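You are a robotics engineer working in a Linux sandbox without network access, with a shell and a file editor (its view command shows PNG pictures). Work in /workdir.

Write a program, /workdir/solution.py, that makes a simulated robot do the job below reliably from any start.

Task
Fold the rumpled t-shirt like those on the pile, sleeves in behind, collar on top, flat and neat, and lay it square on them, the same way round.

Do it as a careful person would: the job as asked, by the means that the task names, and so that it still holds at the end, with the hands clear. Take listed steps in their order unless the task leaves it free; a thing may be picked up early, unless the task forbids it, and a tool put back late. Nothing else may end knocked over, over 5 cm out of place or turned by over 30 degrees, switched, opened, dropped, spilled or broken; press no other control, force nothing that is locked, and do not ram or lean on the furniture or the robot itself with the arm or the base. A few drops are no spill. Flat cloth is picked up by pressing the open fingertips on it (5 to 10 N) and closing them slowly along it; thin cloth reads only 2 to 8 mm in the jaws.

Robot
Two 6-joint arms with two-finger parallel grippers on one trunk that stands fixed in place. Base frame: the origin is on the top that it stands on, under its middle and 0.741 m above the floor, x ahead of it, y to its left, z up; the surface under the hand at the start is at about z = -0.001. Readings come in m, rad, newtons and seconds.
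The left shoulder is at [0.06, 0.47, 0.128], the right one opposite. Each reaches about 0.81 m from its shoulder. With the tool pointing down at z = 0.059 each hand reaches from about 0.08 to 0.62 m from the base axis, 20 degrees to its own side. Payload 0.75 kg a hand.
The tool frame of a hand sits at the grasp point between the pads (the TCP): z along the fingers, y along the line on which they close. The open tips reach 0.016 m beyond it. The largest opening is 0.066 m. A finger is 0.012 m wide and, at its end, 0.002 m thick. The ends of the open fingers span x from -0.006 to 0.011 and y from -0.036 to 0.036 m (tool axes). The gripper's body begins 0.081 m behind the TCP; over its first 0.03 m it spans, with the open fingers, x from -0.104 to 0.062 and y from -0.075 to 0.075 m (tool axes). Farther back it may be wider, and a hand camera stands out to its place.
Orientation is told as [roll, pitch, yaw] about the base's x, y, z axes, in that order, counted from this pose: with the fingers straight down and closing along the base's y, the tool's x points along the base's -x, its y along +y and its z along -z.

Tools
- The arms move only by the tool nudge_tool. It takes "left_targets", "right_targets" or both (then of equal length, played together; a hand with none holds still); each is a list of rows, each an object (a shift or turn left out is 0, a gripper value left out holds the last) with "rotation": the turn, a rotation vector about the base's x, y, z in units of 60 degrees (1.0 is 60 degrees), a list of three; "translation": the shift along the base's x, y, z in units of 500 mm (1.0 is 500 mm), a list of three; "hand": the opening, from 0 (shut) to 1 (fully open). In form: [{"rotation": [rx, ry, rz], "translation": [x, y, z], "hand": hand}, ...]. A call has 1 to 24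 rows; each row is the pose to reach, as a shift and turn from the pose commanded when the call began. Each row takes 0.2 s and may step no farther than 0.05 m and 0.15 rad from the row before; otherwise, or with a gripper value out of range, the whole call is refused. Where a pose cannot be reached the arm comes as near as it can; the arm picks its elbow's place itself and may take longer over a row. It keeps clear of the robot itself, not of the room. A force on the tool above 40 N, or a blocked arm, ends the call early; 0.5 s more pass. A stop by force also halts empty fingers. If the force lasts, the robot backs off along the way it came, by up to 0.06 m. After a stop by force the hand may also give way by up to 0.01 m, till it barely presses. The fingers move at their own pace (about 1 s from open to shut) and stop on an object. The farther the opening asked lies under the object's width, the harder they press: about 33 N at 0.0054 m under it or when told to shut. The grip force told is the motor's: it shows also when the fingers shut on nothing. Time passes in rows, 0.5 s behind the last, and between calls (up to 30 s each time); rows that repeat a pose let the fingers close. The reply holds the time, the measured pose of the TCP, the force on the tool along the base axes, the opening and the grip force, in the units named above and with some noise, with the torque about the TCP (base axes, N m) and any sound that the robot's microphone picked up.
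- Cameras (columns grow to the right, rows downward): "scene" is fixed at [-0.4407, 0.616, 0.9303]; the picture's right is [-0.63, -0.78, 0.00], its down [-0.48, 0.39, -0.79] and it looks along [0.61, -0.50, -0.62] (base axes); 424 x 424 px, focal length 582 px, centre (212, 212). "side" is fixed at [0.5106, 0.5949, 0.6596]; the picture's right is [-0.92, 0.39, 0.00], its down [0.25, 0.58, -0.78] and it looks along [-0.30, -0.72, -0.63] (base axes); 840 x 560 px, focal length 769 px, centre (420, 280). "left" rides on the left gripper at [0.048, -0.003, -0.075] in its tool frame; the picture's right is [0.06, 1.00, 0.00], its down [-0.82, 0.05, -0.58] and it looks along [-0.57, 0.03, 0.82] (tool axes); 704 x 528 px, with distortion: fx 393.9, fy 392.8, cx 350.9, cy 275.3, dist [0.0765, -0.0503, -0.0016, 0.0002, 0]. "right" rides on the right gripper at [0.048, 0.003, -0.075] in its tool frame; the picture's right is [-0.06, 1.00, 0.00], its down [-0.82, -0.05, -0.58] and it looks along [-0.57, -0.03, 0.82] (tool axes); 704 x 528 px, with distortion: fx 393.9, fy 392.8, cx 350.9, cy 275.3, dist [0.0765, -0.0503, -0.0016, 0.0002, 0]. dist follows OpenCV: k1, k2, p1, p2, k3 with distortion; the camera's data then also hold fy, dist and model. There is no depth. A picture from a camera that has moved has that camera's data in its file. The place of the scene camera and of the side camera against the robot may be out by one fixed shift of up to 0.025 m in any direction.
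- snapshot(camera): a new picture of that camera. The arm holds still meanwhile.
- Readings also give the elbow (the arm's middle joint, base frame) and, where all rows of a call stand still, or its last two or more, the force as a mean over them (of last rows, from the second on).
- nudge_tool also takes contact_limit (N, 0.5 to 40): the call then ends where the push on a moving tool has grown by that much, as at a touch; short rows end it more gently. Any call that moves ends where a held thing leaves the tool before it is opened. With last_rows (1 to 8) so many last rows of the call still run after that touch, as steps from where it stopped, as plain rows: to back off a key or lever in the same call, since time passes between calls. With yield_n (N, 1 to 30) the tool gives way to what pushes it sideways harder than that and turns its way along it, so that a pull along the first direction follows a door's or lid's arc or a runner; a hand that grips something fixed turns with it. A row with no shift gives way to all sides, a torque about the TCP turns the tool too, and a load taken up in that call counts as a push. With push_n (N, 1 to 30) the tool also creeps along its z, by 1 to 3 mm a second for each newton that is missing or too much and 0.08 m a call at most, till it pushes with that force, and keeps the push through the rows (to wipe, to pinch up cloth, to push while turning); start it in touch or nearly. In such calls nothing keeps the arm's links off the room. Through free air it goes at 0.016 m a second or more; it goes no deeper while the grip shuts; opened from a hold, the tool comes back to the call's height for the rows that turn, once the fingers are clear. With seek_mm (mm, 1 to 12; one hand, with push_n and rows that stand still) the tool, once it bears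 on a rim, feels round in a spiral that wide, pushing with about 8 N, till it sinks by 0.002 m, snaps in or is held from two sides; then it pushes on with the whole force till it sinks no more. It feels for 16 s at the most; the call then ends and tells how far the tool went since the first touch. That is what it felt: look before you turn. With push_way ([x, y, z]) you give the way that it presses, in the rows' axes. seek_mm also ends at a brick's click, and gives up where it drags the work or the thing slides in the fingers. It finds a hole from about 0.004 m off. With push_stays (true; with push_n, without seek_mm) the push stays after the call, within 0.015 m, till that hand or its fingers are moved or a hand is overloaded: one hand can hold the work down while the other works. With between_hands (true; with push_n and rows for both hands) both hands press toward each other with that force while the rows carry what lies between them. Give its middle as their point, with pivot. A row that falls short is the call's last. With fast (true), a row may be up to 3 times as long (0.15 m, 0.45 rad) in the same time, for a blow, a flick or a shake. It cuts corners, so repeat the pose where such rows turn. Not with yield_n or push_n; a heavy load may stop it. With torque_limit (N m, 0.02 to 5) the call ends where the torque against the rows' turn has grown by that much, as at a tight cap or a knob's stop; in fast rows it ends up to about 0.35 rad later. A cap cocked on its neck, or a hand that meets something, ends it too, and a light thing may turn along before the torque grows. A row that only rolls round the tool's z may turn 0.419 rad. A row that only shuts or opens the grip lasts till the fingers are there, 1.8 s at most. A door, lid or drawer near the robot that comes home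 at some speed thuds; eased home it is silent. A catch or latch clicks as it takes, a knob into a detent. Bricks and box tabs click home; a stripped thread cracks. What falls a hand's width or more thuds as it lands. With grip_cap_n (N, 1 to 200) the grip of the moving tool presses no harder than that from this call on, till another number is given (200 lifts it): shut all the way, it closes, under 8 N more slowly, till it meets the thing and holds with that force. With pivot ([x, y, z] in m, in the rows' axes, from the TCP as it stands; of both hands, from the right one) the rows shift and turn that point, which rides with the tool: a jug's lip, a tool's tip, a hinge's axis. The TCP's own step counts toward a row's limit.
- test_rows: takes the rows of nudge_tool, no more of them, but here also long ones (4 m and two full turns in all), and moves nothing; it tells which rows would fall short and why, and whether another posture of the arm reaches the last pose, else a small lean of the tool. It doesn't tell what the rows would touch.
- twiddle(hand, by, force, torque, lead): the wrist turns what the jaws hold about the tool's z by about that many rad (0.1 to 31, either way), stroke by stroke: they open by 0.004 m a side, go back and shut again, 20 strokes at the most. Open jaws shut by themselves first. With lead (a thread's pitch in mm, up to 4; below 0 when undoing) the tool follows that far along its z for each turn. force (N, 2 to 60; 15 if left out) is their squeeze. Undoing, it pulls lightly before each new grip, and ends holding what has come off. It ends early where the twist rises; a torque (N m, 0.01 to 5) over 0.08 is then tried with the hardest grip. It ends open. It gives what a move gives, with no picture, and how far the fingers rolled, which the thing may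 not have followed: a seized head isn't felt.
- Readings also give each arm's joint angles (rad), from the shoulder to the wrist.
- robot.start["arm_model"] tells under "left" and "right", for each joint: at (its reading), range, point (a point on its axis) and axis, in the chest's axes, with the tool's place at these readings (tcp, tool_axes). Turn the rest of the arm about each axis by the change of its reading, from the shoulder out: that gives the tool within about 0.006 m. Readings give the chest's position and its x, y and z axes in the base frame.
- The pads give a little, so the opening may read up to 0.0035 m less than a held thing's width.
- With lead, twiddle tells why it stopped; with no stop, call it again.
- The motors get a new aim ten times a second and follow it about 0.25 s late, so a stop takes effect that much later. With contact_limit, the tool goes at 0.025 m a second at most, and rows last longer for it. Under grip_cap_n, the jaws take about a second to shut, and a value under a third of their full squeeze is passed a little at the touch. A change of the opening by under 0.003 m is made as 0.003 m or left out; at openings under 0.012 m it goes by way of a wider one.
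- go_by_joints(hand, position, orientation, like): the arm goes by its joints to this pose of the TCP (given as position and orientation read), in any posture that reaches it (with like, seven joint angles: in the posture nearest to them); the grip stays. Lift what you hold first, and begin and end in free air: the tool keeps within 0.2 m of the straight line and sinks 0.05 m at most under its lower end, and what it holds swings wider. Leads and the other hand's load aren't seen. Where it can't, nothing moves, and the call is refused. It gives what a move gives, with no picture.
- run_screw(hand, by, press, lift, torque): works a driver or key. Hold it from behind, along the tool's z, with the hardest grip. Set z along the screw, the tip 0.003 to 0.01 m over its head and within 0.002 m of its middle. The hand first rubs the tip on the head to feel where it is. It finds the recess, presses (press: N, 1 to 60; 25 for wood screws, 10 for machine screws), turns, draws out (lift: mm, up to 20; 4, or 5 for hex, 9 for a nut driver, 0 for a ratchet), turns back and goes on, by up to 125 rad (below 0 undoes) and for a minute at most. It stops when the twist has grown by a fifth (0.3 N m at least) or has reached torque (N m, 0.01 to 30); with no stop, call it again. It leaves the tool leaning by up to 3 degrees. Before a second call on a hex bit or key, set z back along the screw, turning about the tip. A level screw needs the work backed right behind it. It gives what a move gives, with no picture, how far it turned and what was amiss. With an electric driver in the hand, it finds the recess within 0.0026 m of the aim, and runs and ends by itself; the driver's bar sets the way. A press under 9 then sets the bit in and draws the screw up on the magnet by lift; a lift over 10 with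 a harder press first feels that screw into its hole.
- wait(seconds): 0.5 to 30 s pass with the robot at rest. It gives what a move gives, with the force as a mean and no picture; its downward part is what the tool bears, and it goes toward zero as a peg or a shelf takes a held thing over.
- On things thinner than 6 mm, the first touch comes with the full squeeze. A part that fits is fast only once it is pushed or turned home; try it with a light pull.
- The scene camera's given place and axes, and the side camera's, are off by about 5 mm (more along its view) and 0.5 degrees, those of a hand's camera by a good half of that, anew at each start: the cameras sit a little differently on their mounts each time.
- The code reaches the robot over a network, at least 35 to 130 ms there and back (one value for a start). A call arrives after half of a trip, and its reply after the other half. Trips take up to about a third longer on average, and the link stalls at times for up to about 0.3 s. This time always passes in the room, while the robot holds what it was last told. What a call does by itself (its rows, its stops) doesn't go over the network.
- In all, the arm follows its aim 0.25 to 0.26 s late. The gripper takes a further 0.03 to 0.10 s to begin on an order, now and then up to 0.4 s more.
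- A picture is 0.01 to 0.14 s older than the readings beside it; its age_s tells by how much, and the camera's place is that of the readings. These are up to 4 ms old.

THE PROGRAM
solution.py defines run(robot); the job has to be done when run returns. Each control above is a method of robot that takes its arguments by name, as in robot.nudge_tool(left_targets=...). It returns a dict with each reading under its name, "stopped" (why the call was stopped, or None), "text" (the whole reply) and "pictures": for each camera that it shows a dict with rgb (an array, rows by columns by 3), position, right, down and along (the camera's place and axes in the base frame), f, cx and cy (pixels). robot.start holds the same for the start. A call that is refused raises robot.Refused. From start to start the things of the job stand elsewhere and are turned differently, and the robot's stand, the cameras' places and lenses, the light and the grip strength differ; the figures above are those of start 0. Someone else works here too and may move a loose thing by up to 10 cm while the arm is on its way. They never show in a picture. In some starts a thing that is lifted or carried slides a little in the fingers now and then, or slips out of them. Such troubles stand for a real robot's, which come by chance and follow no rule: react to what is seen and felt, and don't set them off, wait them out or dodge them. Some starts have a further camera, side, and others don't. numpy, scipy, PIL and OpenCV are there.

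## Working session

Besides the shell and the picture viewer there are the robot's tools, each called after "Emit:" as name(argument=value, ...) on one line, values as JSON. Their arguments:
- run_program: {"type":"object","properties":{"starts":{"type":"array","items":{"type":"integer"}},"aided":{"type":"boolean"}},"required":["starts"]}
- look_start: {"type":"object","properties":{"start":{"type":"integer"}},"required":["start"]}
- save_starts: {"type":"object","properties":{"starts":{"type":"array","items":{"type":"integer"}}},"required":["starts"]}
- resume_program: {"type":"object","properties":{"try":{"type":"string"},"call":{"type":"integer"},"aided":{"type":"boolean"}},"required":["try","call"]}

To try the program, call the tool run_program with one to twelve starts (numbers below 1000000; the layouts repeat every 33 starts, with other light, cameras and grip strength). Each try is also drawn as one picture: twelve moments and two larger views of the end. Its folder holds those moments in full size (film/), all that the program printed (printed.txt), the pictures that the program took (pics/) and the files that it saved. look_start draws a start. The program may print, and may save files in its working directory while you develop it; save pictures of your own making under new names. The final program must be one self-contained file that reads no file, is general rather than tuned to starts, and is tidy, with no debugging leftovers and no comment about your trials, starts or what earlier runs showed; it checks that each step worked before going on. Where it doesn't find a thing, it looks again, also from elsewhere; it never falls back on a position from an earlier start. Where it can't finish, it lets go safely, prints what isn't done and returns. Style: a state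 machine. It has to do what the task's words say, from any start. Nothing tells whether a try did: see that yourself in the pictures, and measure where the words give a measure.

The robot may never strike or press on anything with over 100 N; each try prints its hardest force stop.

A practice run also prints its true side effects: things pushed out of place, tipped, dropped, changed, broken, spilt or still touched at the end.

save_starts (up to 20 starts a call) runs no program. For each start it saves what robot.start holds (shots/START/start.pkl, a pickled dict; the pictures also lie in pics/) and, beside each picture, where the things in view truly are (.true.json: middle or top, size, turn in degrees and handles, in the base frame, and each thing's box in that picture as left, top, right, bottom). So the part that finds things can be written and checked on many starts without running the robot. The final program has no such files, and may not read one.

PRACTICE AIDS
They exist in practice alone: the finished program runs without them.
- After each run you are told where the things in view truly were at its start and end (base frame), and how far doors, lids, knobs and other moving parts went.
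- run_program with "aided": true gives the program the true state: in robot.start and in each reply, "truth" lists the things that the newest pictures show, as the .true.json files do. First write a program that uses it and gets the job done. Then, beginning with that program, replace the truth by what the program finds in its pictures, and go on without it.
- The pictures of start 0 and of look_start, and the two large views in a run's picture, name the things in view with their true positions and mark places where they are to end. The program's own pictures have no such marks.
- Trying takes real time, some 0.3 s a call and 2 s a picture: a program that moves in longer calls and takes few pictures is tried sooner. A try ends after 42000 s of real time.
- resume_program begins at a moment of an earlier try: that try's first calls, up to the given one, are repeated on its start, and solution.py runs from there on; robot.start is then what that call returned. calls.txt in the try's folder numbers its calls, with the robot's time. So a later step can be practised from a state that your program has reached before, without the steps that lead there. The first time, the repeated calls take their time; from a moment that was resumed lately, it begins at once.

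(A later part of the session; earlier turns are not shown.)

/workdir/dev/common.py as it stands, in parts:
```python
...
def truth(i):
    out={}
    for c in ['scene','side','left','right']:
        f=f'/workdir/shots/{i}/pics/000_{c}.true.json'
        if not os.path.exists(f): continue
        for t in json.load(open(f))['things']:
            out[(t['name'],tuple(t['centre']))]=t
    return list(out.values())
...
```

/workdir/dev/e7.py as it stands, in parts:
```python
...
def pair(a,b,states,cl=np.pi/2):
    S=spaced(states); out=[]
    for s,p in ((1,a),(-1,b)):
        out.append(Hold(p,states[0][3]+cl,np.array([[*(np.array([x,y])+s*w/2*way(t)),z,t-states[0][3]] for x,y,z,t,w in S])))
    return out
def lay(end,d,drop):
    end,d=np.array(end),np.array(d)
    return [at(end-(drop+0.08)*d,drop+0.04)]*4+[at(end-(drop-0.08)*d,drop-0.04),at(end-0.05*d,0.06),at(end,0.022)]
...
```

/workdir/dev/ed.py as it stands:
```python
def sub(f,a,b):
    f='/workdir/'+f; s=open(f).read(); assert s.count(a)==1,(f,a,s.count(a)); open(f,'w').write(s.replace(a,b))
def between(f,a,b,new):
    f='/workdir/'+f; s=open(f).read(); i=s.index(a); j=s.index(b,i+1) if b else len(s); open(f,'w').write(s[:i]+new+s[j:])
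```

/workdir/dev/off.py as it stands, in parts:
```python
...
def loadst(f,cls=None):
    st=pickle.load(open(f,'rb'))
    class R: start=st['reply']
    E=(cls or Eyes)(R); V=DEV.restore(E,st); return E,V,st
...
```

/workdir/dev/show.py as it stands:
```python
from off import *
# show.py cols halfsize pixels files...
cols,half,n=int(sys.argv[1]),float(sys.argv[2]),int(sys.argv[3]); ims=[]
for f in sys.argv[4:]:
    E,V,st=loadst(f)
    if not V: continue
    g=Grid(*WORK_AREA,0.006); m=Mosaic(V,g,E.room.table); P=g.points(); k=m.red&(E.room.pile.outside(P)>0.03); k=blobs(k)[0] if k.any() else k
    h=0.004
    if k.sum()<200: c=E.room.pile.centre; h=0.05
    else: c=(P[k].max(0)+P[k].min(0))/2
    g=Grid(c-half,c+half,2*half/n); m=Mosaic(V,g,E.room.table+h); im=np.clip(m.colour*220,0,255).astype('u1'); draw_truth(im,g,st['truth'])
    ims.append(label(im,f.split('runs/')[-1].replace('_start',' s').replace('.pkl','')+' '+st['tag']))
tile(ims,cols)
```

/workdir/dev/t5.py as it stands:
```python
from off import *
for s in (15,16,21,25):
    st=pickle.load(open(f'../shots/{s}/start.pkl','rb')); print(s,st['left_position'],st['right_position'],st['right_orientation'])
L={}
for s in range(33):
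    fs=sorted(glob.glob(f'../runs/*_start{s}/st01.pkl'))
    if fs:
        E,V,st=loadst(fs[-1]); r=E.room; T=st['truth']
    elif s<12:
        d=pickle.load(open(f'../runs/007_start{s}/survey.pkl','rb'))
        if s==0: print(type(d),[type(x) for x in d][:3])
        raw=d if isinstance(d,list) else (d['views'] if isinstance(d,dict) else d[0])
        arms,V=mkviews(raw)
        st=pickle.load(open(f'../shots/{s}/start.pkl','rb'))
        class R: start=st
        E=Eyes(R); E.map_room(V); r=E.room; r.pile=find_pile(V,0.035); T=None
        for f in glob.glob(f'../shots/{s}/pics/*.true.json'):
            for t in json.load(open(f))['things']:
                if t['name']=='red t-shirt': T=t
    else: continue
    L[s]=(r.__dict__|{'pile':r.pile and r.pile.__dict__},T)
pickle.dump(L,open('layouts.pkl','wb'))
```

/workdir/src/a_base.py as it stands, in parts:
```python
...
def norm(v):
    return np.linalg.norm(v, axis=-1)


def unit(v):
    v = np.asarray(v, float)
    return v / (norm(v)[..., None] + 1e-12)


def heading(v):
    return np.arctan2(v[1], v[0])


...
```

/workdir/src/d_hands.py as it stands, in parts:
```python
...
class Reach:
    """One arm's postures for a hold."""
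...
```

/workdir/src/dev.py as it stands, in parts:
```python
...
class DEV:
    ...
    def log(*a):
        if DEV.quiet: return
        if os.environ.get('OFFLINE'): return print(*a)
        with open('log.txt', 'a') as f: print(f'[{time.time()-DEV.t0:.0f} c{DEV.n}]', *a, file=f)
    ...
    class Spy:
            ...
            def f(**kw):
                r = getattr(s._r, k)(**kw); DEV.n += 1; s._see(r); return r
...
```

Emit:
run_program(starts=[0,1,6,8,9,22,26,28,32,16,21,25], aided=true)

```text
start 0: the program crashed; ended at 199 s after 93 calls; force stops 0; side effects: none; picture: runs/011_start0/film.png
truly, at the start (base frame, m): red t-shirt middle [0.285, 0.187, 0.021], its own corners (two of the hem, then the upper outer ends) [[0.239, 0.157, 0.002], [0.288, 0.194, 0.001], [0.327, 0.131, 0.0], [0.225, 0.295, 0.001]], the middle of its top edge [0.325, 0.229, 0.001], 21% lying open; folded red t-shirt middle [0.16, -0.212, 0.03], turned -112.0 degrees; folded red t-shirt middle [0.17, -0.215, 0.009], turned -115.0 degrees
truly, at the end (base frame, m): red t-shirt middle [0.394, 0.091, 0.007], its own corners (two of the hem, then the upper outer ends) [[0.286, 0.154, 0.001], [0.275, -0.11, 0.001], [0.392, -0.091, 0.0], [0.452, 0.354, 0.0]], the middle of its top edge [0.344, 0.15, 0.001], 53% lying open; folded red t-shirt middle [0.16, -0.212, 0.03], turned -112.0 degrees; folded red t-shirt middle [0.17, -0.215, 0.009], turned -115.0 degrees
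Traceback (most recent call last):
  File "solution.py", line 923, in run
    do(E,(pair(a,b,[[*m,0,t,w],[*(m+[0.05,0]),0.12,t,w],[0.27,0.18,0.44,np.pi/2,W]]+[[*q,np.pi/2,W] for q in lay([X,Y],[1,0],0.4)]) for X in (0.52,0.49,0.46) for Y in (0.16,0.2,0.24)))
    ~~^^^^^^^^^^^^^^^^^^^^^^^^^^^^^^^^^^^^^^^^^^^^^^^^^^^^^^^^^^^^^^^^^^^^^^^^^^^^^^^^^^^^^^^^^^^^^^^^^^^^^^^^^^^^^^^^^^^^^^^^^^^^^^^^^^^^^^^^^^^^^^^^^^^^^^^^^^^^^^^^^^^^^^^^^^^^^^^^^^
  File "solution.py", line 898, in do
    else: DEV.log('no plan'); raise Trouble('no plan')
                              ^^^^^^^^^^^^^^^^^^^^^^^^
<run_path>.Trouble: no plan

start 1: the program crashed; ended at 191 s after 94 calls; force stops 0; side effects: none; picture: runs/011_start1/film.png
truly, at the start (base frame, m): red t-shirt middle [0.187, 0.11, 0.013], its own corners (two of the hem, then the upper outer ends) [[0.157, 0.064, -0.006], [0.187, 0.117, -0.007], [0.248, 0.076, -0.008], [0.088, 0.184, -0.007]], the middle of its top edge [0.207, 0.164, -0.007], 22% lying open; folded red t-shirt middle [0.301, -0.235, 0.022], turned -109.0 degrees; folded red t-shirt middle [0.309, -0.229, 0.001], turned -111.0 degrees
truly, at the end (base frame, m): red t-shirt middle [0.41, 0.069, -0.001], its own corners (two of the hem, then the upper outer ends) [[0.228, 0.149, -0.007], [0.32, -0.114, -0.007], [0.405, -0.101, -0.008], [0.465, 0.321, -0.002]], the middle of its top edge [0.355, 0.14, -0.007], 53% lying open; folded red t-shirt middle [0.301, -0.235, 0.022], turned -109.0 degrees; folded red t-shirt middle [0.309, -0.229, 0.001], turned -111.0 degrees
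Traceback (most recent call last):
  File "solution.py", line 923, in run
    do(E,(pair(a,b,[[*m,0,t,w],[*(m+[0.05,0]),0.12,t,w],[0.27,0.18,0.44,np.pi/2,W]]+[[*q,np.pi/2,W] for q in lay([X,Y],[1,0],0.4)]) for X in (0.52,0.49,0.46) for Y in (0.16,0.2,0.24)))
    ~~^^^^^^^^^^^^^^^^^^^^^^^^^^^^^^^^^^^^^^^^^^^^^^^^^^^^^^^^^^^^^^^^^^^^^^^^^^^^^^^^^^^^^^^^^^^^^^^^^^^^^^^^^^^^^^^^^^^^^^^^^^^^^^^^^^^^^^^^^^^^^^^^^^^^^^^^^^^^^^^^^^^^^^^^^^^^^^^^^^
  File "solution.py", line 898, in do
    else: DEV.log('no plan'); raise Trouble('no plan')
                              ^^^^^^^^^^^^^^^^^^^^^^^^
<run_path>.Trouble: no plan

start 6: the program crashed; ended at 189 s after 93 calls; force stops 0; side effects: none; picture: runs/011_start6/film.png
truly, at the start (base frame, m): red t-shirt middle [0.157, 0.155, 0.021], its own corners (two of the hem, then the upper outer ends) [[0.104, 0.136, 0.002], [0.161, 0.16, 0.001], [0.184, 0.09, 0.0], [0.123, 0.273, 0.001]], the middle of its top edge [0.206, 0.186, 0.001], 22% lying open; folded red t-shirt middle [0.105, -0.216, 0.03], turned -88.0 degrees; folded red t-shirt middle [0.118, -0.207, 0.009], turned -90.0 degrees
truly, at the end (base frame, m): red t-shirt middle [0.387, 0.093, 0.007], its own corners (two of the hem, then the upper outer ends) [[0.211, 0.242, 0.007], [0.249, -0.058, 0.001], [0.469, -0.09, 0.0], [0.465, 0.339, 0.007]], the middle of its top edge [0.358, 0.117, 0.001], 61% lying open; folded red t-shirt middle [0.105, -0.216, 0.03], turned -88.0 degrees; folded red t-shirt middle [0.118, -0.207, 0.009], turned -90.0 degrees
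Traceback (most recent call last):
  File "solution.py", line 923, in run
    do(E,(pair(a,b,[[*m,0,t,w],[*(m+[0.05,0]),0.12,t,w],[0.27,0.18,0.44,np.pi/2,W]]+[[*q,np.pi/2,W] for q in lay([X,Y],[1,0],0.4)]) for X in (0.52,0.49,0.46) for Y in (0.16,0.2,0.24)))
    ~~^^^^^^^^^^^^^^^^^^^^^^^^^^^^^^^^^^^^^^^^^^^^^^^^^^^^^^^^^^^^^^^^^^^^^^^^^^^^^^^^^^^^^^^^^^^^^^^^^^^^^^^^^^^^^^^^^^^^^^^^^^^^^^^^^^^^^^^^^^^^^^^^^^^^^^^^^^^^^^^^^^^^^^^^^^^^^^^^^^
  File "solution.py", line 898, in do
    else: DEV.log('no plan'); raise Trouble('no plan')
                              ^^^^^^^^^^^^^^^^^^^^^^^^
<run_path>.Trouble: no plan

start 8: the program crashed; ended at 196 s after 93 calls; force stops 0; side effects: none; picture: runs/011_start8/film.png
truly, at the start (base frame, m): red t-shirt middle [0.175, 0.022, 0.018], its own corners (two of the hem, then the upper outer ends) [[0.119, 0.021, -0.001], [0.181, 0.026, -0.002], [0.18, -0.048, -0.003], [0.18, 0.145, -0.002]], the middle of its top edge [0.231, 0.036, -0.002], 22% lying open; folded red t-shirt middle [0.075, -0.239, 0.027], turned -107.0 degrees; folded red t-shirt middle [0.085, -0.242, 0.006], turned -110.0 degrees
truly, at the end (base frame, m): red t-shirt middle [0.352, 0.134, 0.004], its own corners (two of the hem, then the upper outer ends) [[0.142, 0.284, -0.002], [0.152, -0.032, 0.008], [0.474, -0.083, -0.003], [0.46, 0.377, -0.001]], the middle of its top edge [0.385, 0.143, -0.002], 76% lying open; folded red t-shirt middle [0.075, -0.239, 0.027], turned -107.0 degrees; folded red t-shirt middle [0.085, -0.242, 0.006], turned -110.0 degrees
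Traceback (most recent call last):
  File "solution.py", line 923, in run
    do(E,(pair(a,b,[[*m,0,t,w],[*(m+[0.05,0]),0.12,t,w],[0.27,0.18,0.44,np.pi/2,W]]+[[*q,np.pi/2,W] for q in lay([X,Y],[1,0],0.4)]) for X in (0.52,0.49,0.46) for Y in (0.16,0.2,0.24)))
    ~~^^^^^^^^^^^^^^^^^^^^^^^^^^^^^^^^^^^^^^^^^^^^^^^^^^^^^^^^^^^^^^^^^^^^^^^^^^^^^^^^^^^^^^^^^^^^^^^^^^^^^^^^^^^^^^^^^^^^^^^^^^^^^^^^^^^^^^^^^^^^^^^^^^^^^^^^^^^^^^^^^^^^^^^^^^^^^^^^^^
  File "solution.py", line 898, in do
    else: DEV.log('no plan'); raise Trouble('no plan')
                              ^^^^^^^^^^^^^^^^^^^^^^^^
<run_path>.Trouble: no plan

start 9: the program crashed; ended at 196 s after 93 calls; force stops 0; side effects: none; picture: runs/011_start9/film.png
truly, at the start (base frame, m): red t-shirt middle [0.259, 0.078, 0.018], its own corners (two of the hem, then the upper outer ends) [[0.206, 0.06, 0.0], [0.263, 0.083, -0.002], [0.284, 0.012, -0.002], [0.227, 0.197, -0.002]], the middle of its top edge [0.308, 0.107, -0.002], 22% lying open; folded red t-shirt middle [0.279, -0.26, 0.028], turned -80.0 degrees; folded red t-shirt middle [0.29, -0.248, 0.007], turned -83.0 degrees
truly, at the end (base frame, m): red t-shirt middle [0.361, 0.132, 0.004], its own corners (two of the hem, then the upper outer ends) [[0.143, 0.276, -0.002], [0.161, -0.026, 0.009], [0.473, -0.08, 0.005], [0.478, 0.379, -0.001]], the middle of its top edge [0.416, 0.144, -0.002], 77% lying open; folded red t-shirt middle [0.279, -0.26, 0.028], turned -80.0 degrees; folded red t-shirt middle [0.29, -0.248, 0.007], turned -83.0 degrees
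Traceback (most recent call last):
  File "solution.py", line 923, in run
    do(E,(pair(a,b,[[*m,0,t,w],[*(m+[0.05,0]),0.12,t,w],[0.27,0.18,0.44,np.pi/2,W]]+[[*q,np.pi/2,W] for q in lay([X,Y],[1,0],0.4)]) for X in (0.52,0.49,0.46) for Y in (0.16,0.2,0.24)))
    ~~^^^^^^^^^^^^^^^^^^^^^^^^^^^^^^^^^^^^^^^^^^^^^^^^^^^^^^^^^^^^^^^^^^^^^^^^^^^^^^^^^^^^^^^^^^^^^^^^^^^^^^^^^^^^^^^^^^^^^^^^^^^^^^^^^^^^^^^^^^^^^^^^^^^^^^^^^^^^^^^^^^^^^^^^^^^^^^^^^^
  File "solution.py", line 898, in do
    else: DEV.log('no plan'); raise Trouble('no plan')
                              ^^^^^^^^^^^^^^^^^^^^^^^^
<run_path>.Trouble: no plan

start 22: the program crashed; ended at 191 s after 91 calls; force stops 0; side effects: none; picture: runs/011_start22/film.png
truly, at the start (base frame, m): red t-shirt middle [0.241, 0.08, 0.016], its own corners (two of the hem, then the upper outer ends) [[0.205, 0.038, -0.003], [0.242, 0.087, -0.005], [0.296, 0.038, -0.005], [0.152, 0.166, -0.005]], the middle of its top edge [0.267, 0.132, -0.004], 22% lying open; folded red t-shirt middle [0.131, -0.26, 0.025], turned -108.0 degrees; folded red t-shirt middle [0.14, -0.257, 0.004], turned -110.0 degrees
truly, at the end (base frame, m): red t-shirt middle [0.415, 0.087, 0.002], its own corners (two of the hem, then the upper outer ends) [[0.251, 0.116, -0.005], [0.348, -0.099, -0.004], [0.457, -0.082, -0.003], [0.468, 0.356, 0.003]], the middle of its top edge [0.358, 0.143, -0.005], 51% lying open; folded red t-shirt middle [0.131, -0.26, 0.025], turned -108.0 degrees; folded red t-shirt middle [0.14, -0.257, 0.004], turned -110.0 degrees
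Traceback (most recent call last):
  File "solution.py", line 923, in run
    do(E,(pair(a,b,[[*m,0,t,w],[*(m+[0.05,0]),0.12,t,w],[0.27,0.18,0.44,np.pi/2,W]]+[[*q,np.pi/2,W] for q in lay([X,Y],[1,0],0.4)]) for X in (0.52,0.49,0.46) for Y in (0.16,0.2,0.24)))
    ~~^^^^^^^^^^^^^^^^^^^^^^^^^^^^^^^^^^^^^^^^^^^^^^^^^^^^^^^^^^^^^^^^^^^^^^^^^^^^^^^^^^^^^^^^^^^^^^^^^^^^^^^^^^^^^^^^^^^^^^^^^^^^^^^^^^^^^^^^^^^^^^^^^^^^^^^^^^^^^^^^^^^^^^^^^^^^^^^^^^
  File "solution.py", line 898, in do
    else: DEV.log('no plan'); raise Trouble('no plan')
                              ^^^^^^^^^^^^^^^^^^^^^^^^
<run_path>.Trouble: no plan

start 26: the program crashed; ended at 196 s after 93 calls; force stops 0; side effects: none; picture: runs/011_start26/film.png
truly, at the start (base frame, m): red t-shirt middle [0.206, -0.056, 0.02], its own corners (two of the hem, then the upper outer ends) [[0.158, -0.083, 0.002], [0.21, -0.049, 0.0], [0.244, -0.115, 0.0], [0.154, 0.056, 0.0]], the middle of its top edge [0.25, -0.017, 0.0], 22% lying open; folded red t-shirt middle [0.261, -0.314, 0.03], turned -117.0 degrees; folded red t-shirt middle [0.269, -0.311, 0.009], turned -120.0 degrees
truly, at the end (base frame, m): red t-shirt middle [0.374, 0.119, 0.007], its own corners (two of the hem, then the upper outer ends) [[0.273, 0.076, 0.014], [0.374, -0.09, 0.011], [0.229, -0.005, 0.0], [0.458, 0.366, 0.015]], the middle of its top edge [0.294, 0.237, 0.001], 58% lying open; folded red t-shirt middle [0.261, -0.314, 0.03], turned -117.0 degrees; folded red t-shirt middle [0.269, -0.311, 0.009], turned -120.0 degrees
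Traceback (most recent call last):
  File "solution.py", line 923, in run
    do(E,(pair(a,b,[[*m,0,t,w],[*(m+[0.05,0]),0.12,t,w],[0.27,0.18,0.44,np.pi/2,W]]+[[*q,np.pi/2,W] for q in lay([X,Y],[1,0],0.4)]) for X in (0.52,0.49,0.46) for Y in (0.16,0.2,0.24)))
    ~~^^^^^^^^^^^^^^^^^^^^^^^^^^^^^^^^^^^^^^^^^^^^^^^^^^^^^^^^^^^^^^^^^^^^^^^^^^^^^^^^^^^^^^^^^^^^^^^^^^^^^^^^^^^^^^^^^^^^^^^^^^^^^^^^^^^^^^^^^^^^^^^^^^^^^^^^^^^^^^^^^^^^^^^^^^^^^^^^^^
  File "solution.py", line 898, in do
    else: DEV.log('no plan'); raise Trouble('no plan')
                              ^^^^^^^^^^^^^^^^^^^^^^^^
<run_path>.Trouble: no plan

start 28: the program crashed; ended at 195 s after 93 calls; force stops 0; side effects: none; picture: runs/011_start28/film.png
truly, at the start (base frame, m): red t-shirt middle [0.245, 0.22, 0.02], its own corners (two of the hem, then the upper outer ends) [[0.197, 0.192, 0.001], [0.248, 0.226, 0.0], [0.283, 0.161, -0.001], [0.19, 0.33, 0.0]], the middle of its top edge [0.287, 0.259, 0.0], 22% lying open; folded red t-shirt middle [0.246, -0.245, 0.029], turned -105.0 degrees; folded red t-shirt middle [0.256, -0.249, 0.008], turned -108.0 degrees
truly, at the end (base frame, m): red t-shirt middle [0.359, 0.128, 0.005], its own corners (two of the hem, then the upper outer ends) [[0.148, 0.272, 0.007], [0.162, -0.041, 0.008], [0.462, -0.084, 0.005], [0.474, 0.378, 0.002]], the middle of its top edge [0.397, 0.142, 0.0], 76% lying open; folded red t-shirt middle [0.246, -0.245, 0.029], turned -105.0 degrees; folded red t-shirt middle [0.256, -0.249, 0.008], turned -108.0 degrees
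Traceback (most recent call last):
  File "solution.py", line 923, in run
    do(E,(pair(a,b,[[*m,0,t,w],[*(m+[0.05,0]),0.12,t,w],[0.27,0.18,0.44,np.pi/2,W]]+[[*q,np.pi/2,W] for q in lay([X,Y],[1,0],0.4)]) for X in (0.52,0.49,0.46) for Y in (0.16,0.2,0.24)))
    ~~^^^^^^^^^^^^^^^^^^^^^^^^^^^^^^^^^^^^^^^^^^^^^^^^^^^^^^^^^^^^^^^^^^^^^^^^^^^^^^^^^^^^^^^^^^^^^^^^^^^^^^^^^^^^^^^^^^^^^^^^^^^^^^^^^^^^^^^^^^^^^^^^^^^^^^^^^^^^^^^^^^^^^^^^^^^^^^^^^^
  File "solution.py", line 898, in do
    else: DEV.log('no plan'); raise Trouble('no plan')
                              ^^^^^^^^^^^^^^^^^^^^^^^^
<run_path>.Trouble: no plan

start 32: the program crashed; ended at 180 s after 92 calls; force stops 0; side effects: none; picture: runs/011_start32/film.png
truly, at the start (base frame, m): red t-shirt middle [0.178, 0.188, 0.016], its own corners (two of the hem, then the upper outer ends) [[0.124, 0.177, -0.003], [0.184, 0.192, -0.004], [0.195, 0.12, -0.005], [0.163, 0.31, -0.004]], the middle of its top edge [0.231, 0.211, -0.004], 22% lying open; folded red t-shirt middle [0.174, -0.252, 0.025], turned -67.0 degrees; folded red t-shirt middle [0.182, -0.238, 0.004], turned -70.0 degrees
truly, at the end (base frame, m): red t-shirt middle [0.187, -0.065, 0.034], its own corners (two of the hem, then the upper outer ends) [[0.113, -0.111, 0.002], [0.14, -0.11, 0.0], [0.224, -0.127, 0.023], [0.119, 0.068, -0.005]], the middle of its top edge [0.214, -0.081, -0.004], 19% lying open; folded red t-shirt middle [0.174, -0.252, 0.025], turned -67.0 degrees; folded red t-shirt middle [0.182, -0.238, 0.004], turned -70.0 degrees
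Traceback (most recent call last):
  File "solution.py", line 923, in run
    do(E,(pair(a,b,[[*m,0,t,w],[*(m+[0.05,0]),0.12,t,w],[0.27,0.18,0.44,np.pi/2,W]]+[[*q,np.pi/2,W] for q in lay([X,Y],[1,0],0.4)]) for X in (0.52,0.49,0.46) for Y in (0.16,0.2,0.24)))
    ~~^^^^^^^^^^^^^^^^^^^^^^^^^^^^^^^^^^^^^^^^^^^^^^^^^^^^^^^^^^^^^^^^^^^^^^^^^^^^^^^^^^^^^^^^^^^^^^^^^^^^^^^^^^^^^^^^^^^^^^^^^^^^^^^^^^^^^^^^^^^^^^^^^^^^^^^^^^^^^^^^^^^^^^^^^^^^^^^^^^
  File "solution.py", line 898, in do
    else: DEV.log('no plan'); raise Trouble('no plan')
                              ^^^^^^^^^^^^^^^^^^^^^^^^
<run_path>.Trouble: no plan

start 16: the program ran to its end; ended at 92 s after 52 calls; force stops 0; side effects: none; picture: runs/011_start16/film.png
truly, at the start (base frame, m): red t-shirt middle [0.26, -0.056, 0.012], its own corners (two of the hem, then the upper outer ends) [[0.31, -0.032, -0.007], [0.256, -0.062, -0.008], [0.226, 0.005, -0.008], [0.306, -0.171, -0.008]], the middle of its top edge [0.214, -0.092, -0.008], 22% lying open; folded red t-shirt middle [0.183, 0.23, 0.022], turned 92.0 degrees; folded red t-shirt middle [0.173, 0.225, 0.001], turned 89.0 degrees
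truly, at the end (base frame, m): red t-shirt middle [0.26, -0.056, 0.012], its own corners (two of the hem, then the upper outer ends) [[0.31, -0.032, -0.007], [0.256, -0.062, -0.008], [0.226, 0.005, -0.008], [0.306, -0.171, -0.008]], the middle of its top edge [0.214, -0.092, -0.008], 22% lying open; folded red t-shirt middle [0.183, 0.23, 0.022], turned 92.0 degrees; folded red t-shirt middle [0.173, 0.225, 0.001], turned 89.0 degrees

start 21: the program ran to its end; ended at 95 s after 52 calls; force stops 0; side effects: none; picture: runs/011_start21/film.png
truly, at the start (base frame, m): red t-shirt middle [0.15, -0.158, 0.017], its own corners (two of the hem, then the upper outer ends) [[0.196, -0.127, -0.002], [0.147, -0.164, -0.004], [0.108, -0.101, -0.004], [0.21, -0.265, -0.004]], the middle of its top edge [0.109, -0.199, -0.003], 22% lying open; folded red t-shirt middle [0.268, 0.304, 0.026], turned 76.0 degrees; folded red t-shirt middle [0.258, 0.304, 0.005], turned 74.0 degrees
truly, at the end (base frame, m): red t-shirt middle [0.15, -0.158, 0.017], its own corners (two of the hem, then the upper outer ends) [[0.196, -0.127, -0.002], [0.147, -0.164, -0.004], [0.108, -0.101, -0.004], [0.21, -0.265, -0.004]], the middle of its top edge [0.109, -0.199, -0.003], 22% lying open; folded red t-shirt middle [0.268, 0.304, 0.026], turned 76.0 degrees; folded red t-shirt middle [0.258, 0.304, 0.005], turned 74.0 degrees

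start 25: the program ran to its end; ended at 94 s after 52 calls; force stops 0; side effects: none; picture: runs/011_start25/film.png
truly, at the start (base frame, m): red t-shirt middle [0.12, -0.114, 0.019], its own corners (two of the hem, then the upper outer ends) [[0.171, -0.091, 0.001], [0.116, -0.119, -0.001], [0.089, -0.051, -0.001], [0.162, -0.229, -0.001]], the middle of its top edge [0.074, -0.148, -0.001], 22% lying open; folded red t-shirt middle [0.141, 0.171, 0.029], turned 75.0 degrees; folded red t-shirt middle [0.131, 0.175, 0.008], turned 72.0 degrees
truly, at the end (base frame, m): red t-shirt middle [0.12, -0.114, 0.019], its own corners (two of the hem, then the upper outer ends) [[0.171, -0.091, 0.001], [0.116, -0.119, -0.001], [0.089, -0.051, -0.001], [0.162, -0.229, -0.001]], the middle of its top edge [0.074, -0.148, -0.001], 22% lying open; folded red t-shirt middle [0.141, 0.171, 0.029], turned 75.0 degrees; folded red t-shirt middle [0.131, 0.175, 0.008], turned 72.0 degrees
```

```bash
cd /workdir
cat >> src/dev.py <<'E'
    @staticmethod
    def guard(f):
        def g(robot):
            try: f(DEV.Spy(robot))
            except Exception:
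                import traceback; DEV.log('CRASH', traceback.format_exc()); print('CRASH')
        return g
E
cd dev; python3 t5.py >/dev/null; python3 show.py 6 0.31 290 ../runs/011_start{0,1,6,8,9,22,26,28,32}/st0{2,3}.pkl; grep -h push_way ../runs/011_start{0,8,32}/moves.txt | cut -c1-300; cat ../runs/011_start32/log.txt | cut -c1-150
```

```text
[169 c55] t 110.7 7 {'push_n': 5, 'push_way': [0, 0, -1]} | l [0.228 0.293 0.022] err [-0. -3. -5.] F [-1.4, -0.2, 9.1] op 0.00 0.0037 7.3
[373 c75] t 161.0 7 {'push_n': 5, 'push_way': [0, 0, -1]} | l [0.309 0.457 0.022] err [ 1.  1. -4.] F [1.5, 0.3, 9.0] op 0.00 0.0026 33.1 | r [0.391 0.097 0.034] err [-2.  1. -3.] F [-1.5, -2.9, 7.6] op 0.00 0.0059 12.5
[140 c55] t 111.0 7 {'push_n': 5, 'push_way': [0, 0, -1]} | l [0.175 0.142 0.02 ] err [-3.  1. -6.] F [-2.9, 1.5, 7.6] op 0.00 0.0031 8.3
[319 c75] t 161.4 7 {'push_n': 5, 'push_way': [0, 0, -1]} | l [0.32  0.441 0.02 ] err [ 1. -0. -8.] F [1.5, -1.1, 9.1] op 0.00 0.004 7.3 | r [0.371 0.021 0.021] err [-0. -1. -5.] F [-3.9, -5.6, 9.2] op 0.00 0.0036 32.0
[116 c55] t 101.5 7 {'push_n': 5, 'push_way': [0, 0, -1]} | l [0.158 0.305 0.017] err [-1. -0. -4.] F [0.5, -1.4, 3.9] op 0.00 0.003 32.6
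[328 c75] t 150.2 7 {'push_n': 5, 'push_way': [0, 0, -1]} | l [0.324 0.459 0.017] err [-0.  0. -5.] F [1.6, 1.2, 10.3] op 0.00 0.0043 4.5 | r [0.378 0.111 0.025] err [-1.  2. -3.] F [-1.6, -2.4, 7.4] op 0.00 0.0032 8.2
[54 c40] cal 759 [0.41  1.162] [array([-0.519,  0.379, -0.155, -1.082, -1.746, -0.807]), array([-0.638, -0.018,  0.219, -0.579,  1.958, -1.575])] -0.0
[82 c52] cal 749 [0.404 1.131] [array([-0.475,  0.183, -0.063, -1.089, -1.775, -0.823]), array([-0.641,  0.136,  0.193, -0.582,  1.914, -1.541])] -0.0
[91 c52] pile [(array([ 0.168, -0.255]), array([0.181, 0.217]), np.float64(0.93), 38), (array([0.183, 0.193]), array([0.2  , 0.201]), np.float64(0.69)
[92 c52] MARK 1 survey t 90.2
[117 c56] pinch True
[230 c59] carry True
[250 c72] MARK 2 strip t 139.0
[250 c72] far [0.335 0.457 0.381 0.   ]
[331 c77] pinch True
[377 c78] carry False
[405 c92] MARK 3 sleeves t 180.2
[406 c92] no plan
```

View /workdir/pics/m.png

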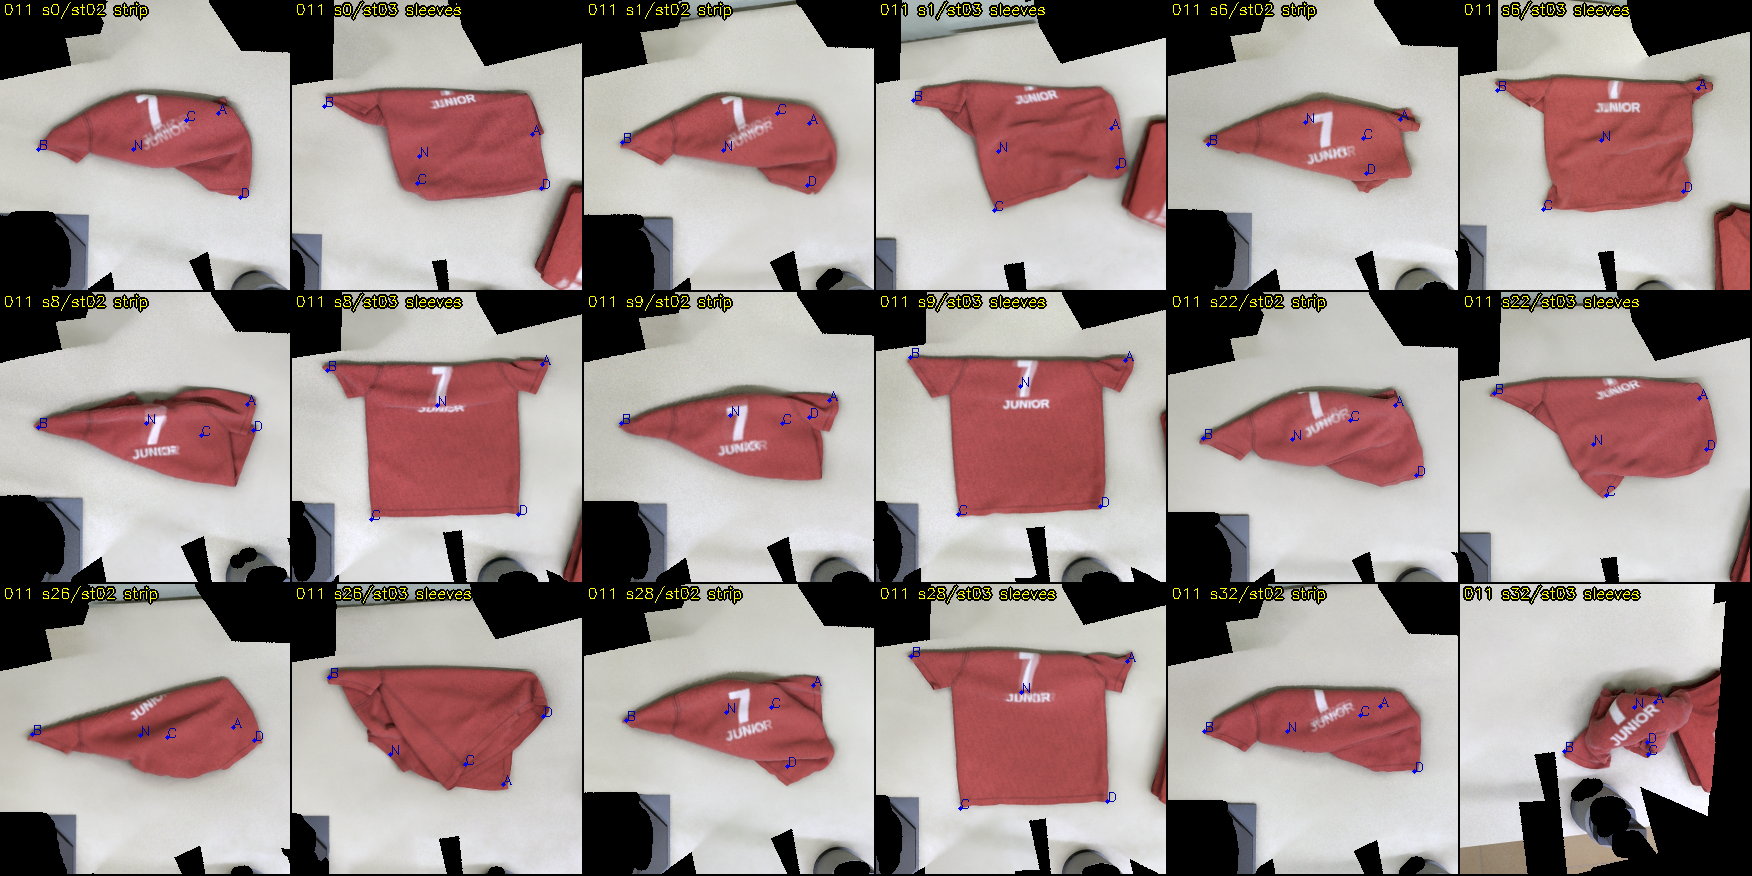

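```bash
cd /workdir/dev; grep c78 ../runs/011_start32/moves.txt | cut -c1-500; cat > t6.py <<'E'
from off import *
exec(open('e7.py').read())
E,V,st=loadst('../runs/011_start9/st03.pkl')
K=np.array(DEV.truth['own_corners'])[:,:2]; K=K[:2][np.argsort(-K[:2,1])]; c=np.array(DEV.truth['centre'][:2]); a,b=K+0.024*unit(c-K)
m=(a+b)/2; w=norm(a-b); t=heading(a-b); W=0.275
X,Y=0.52,0.2
H=pair(a,b,[[*m,0,t,w],[*(m+[0.05,0]),0.12,t,w],[0.27,0.18,0.44,np.pi/2,W]]+[[*q,np.pi/2,W] for q in lay([X,Y],[1,0],0.4)])
for arm,h in zip(E.arms,H):
  for tw in (0,0.5,-0.5):
    for flip in (0,np.pi):
        r=Reach(arm,h,h.closing+np.pi/2+flip+tw,E.room); print(arm.name,tw,flip,len(r.path),len(h.track),h.track[min(len(r.path),len(h.track)-1)],getattr(r,'clearance',None),r.cost, r.path and r.path[-1])
E
python3 t6.py
```

```text
[377 c78] t 156.3 24 {} | l [0.184 0.371 0.301] err [-4. -1. -3.] F [-2.3, 0.9, -1.6] op 0.00 0.0 26.3 | r [ 0.181 -0.054  0.302] err [-3.  1. -8.] F [0.7, 2.4, 1.9] op 0.00 0.0027 6.5 stopped in row 24 (left hand): the held thing left the tool; the commanded pose is now the measured one
left 0 0 40 40 [ 0.52   0.338  0.022 -0.061] 0.04700000000000005 0.019796096671003252 [-0.285  0.538  1.448 -0.     1.155  1.285]
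left 0 3.141592653589793 17 40 [ 0.078  0.334  0.44  -0.061] None inf [-1.169 -0.625  1.317 -0.006  2.05  -2.744]
left 0.5 0 40 40 [ 0.52   0.338  0.022 -0.061] 0.04700000000000005 0.004942293474839101 [-0.284  0.542  1.442 -0.     1.158  0.787]
left 0.5 3.141592653589793 0 40 [0.176 0.263 0.03  0.   ] None inf []
left -0.5 0 40 40 [ 0.52   0.338  0.022 -0.061] 0.04699999999999999 0.04458410682659871 [-0.286  0.534  1.455 -0.     1.152  1.785]
left -0.5 3.141592653589793 40 40 [ 0.52   0.338  0.022 -0.061] 0.04700000000000005 0.11164925028629412 [-0.275  0.538  1.449  0.     1.155 -1.346]
right 0 0 15 40 [ 0.155  0.052  0.44  -0.061] None inf [1.318 0.208 0.765 0.001 1.289 2.889]
right 0 3.141592653589793 40 40 [ 0.52   0.062  0.022 -0.061] -0.03169538658982316 inf [ 0.861  0.969  0.779 -0.002  0.754 -0.708]
right 0.5 0 40 40 [ 0.52   0.062  0.022 -0.061] -0.01951623942279886 inf [0.854 0.96  0.808 0.004 0.733 1.923]
right 0.5 3.141592653589793 40 40 [ 0.52   0.062  0.022 -0.061] -0.045668669288980425 inf [ 0.862  0.967  0.791 -0.004  0.743 -1.207]
right -0.5 0 0 40 [ 0.192 -0.011  0.03   0.   ] None inf []
right -0.5 3.141592653589793 40 40 [ 0.52   0.062  0.022 -0.061] -0.04633393658240341 inf [ 0.859  0.97   0.772 -0.001  0.76  -0.211]
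```

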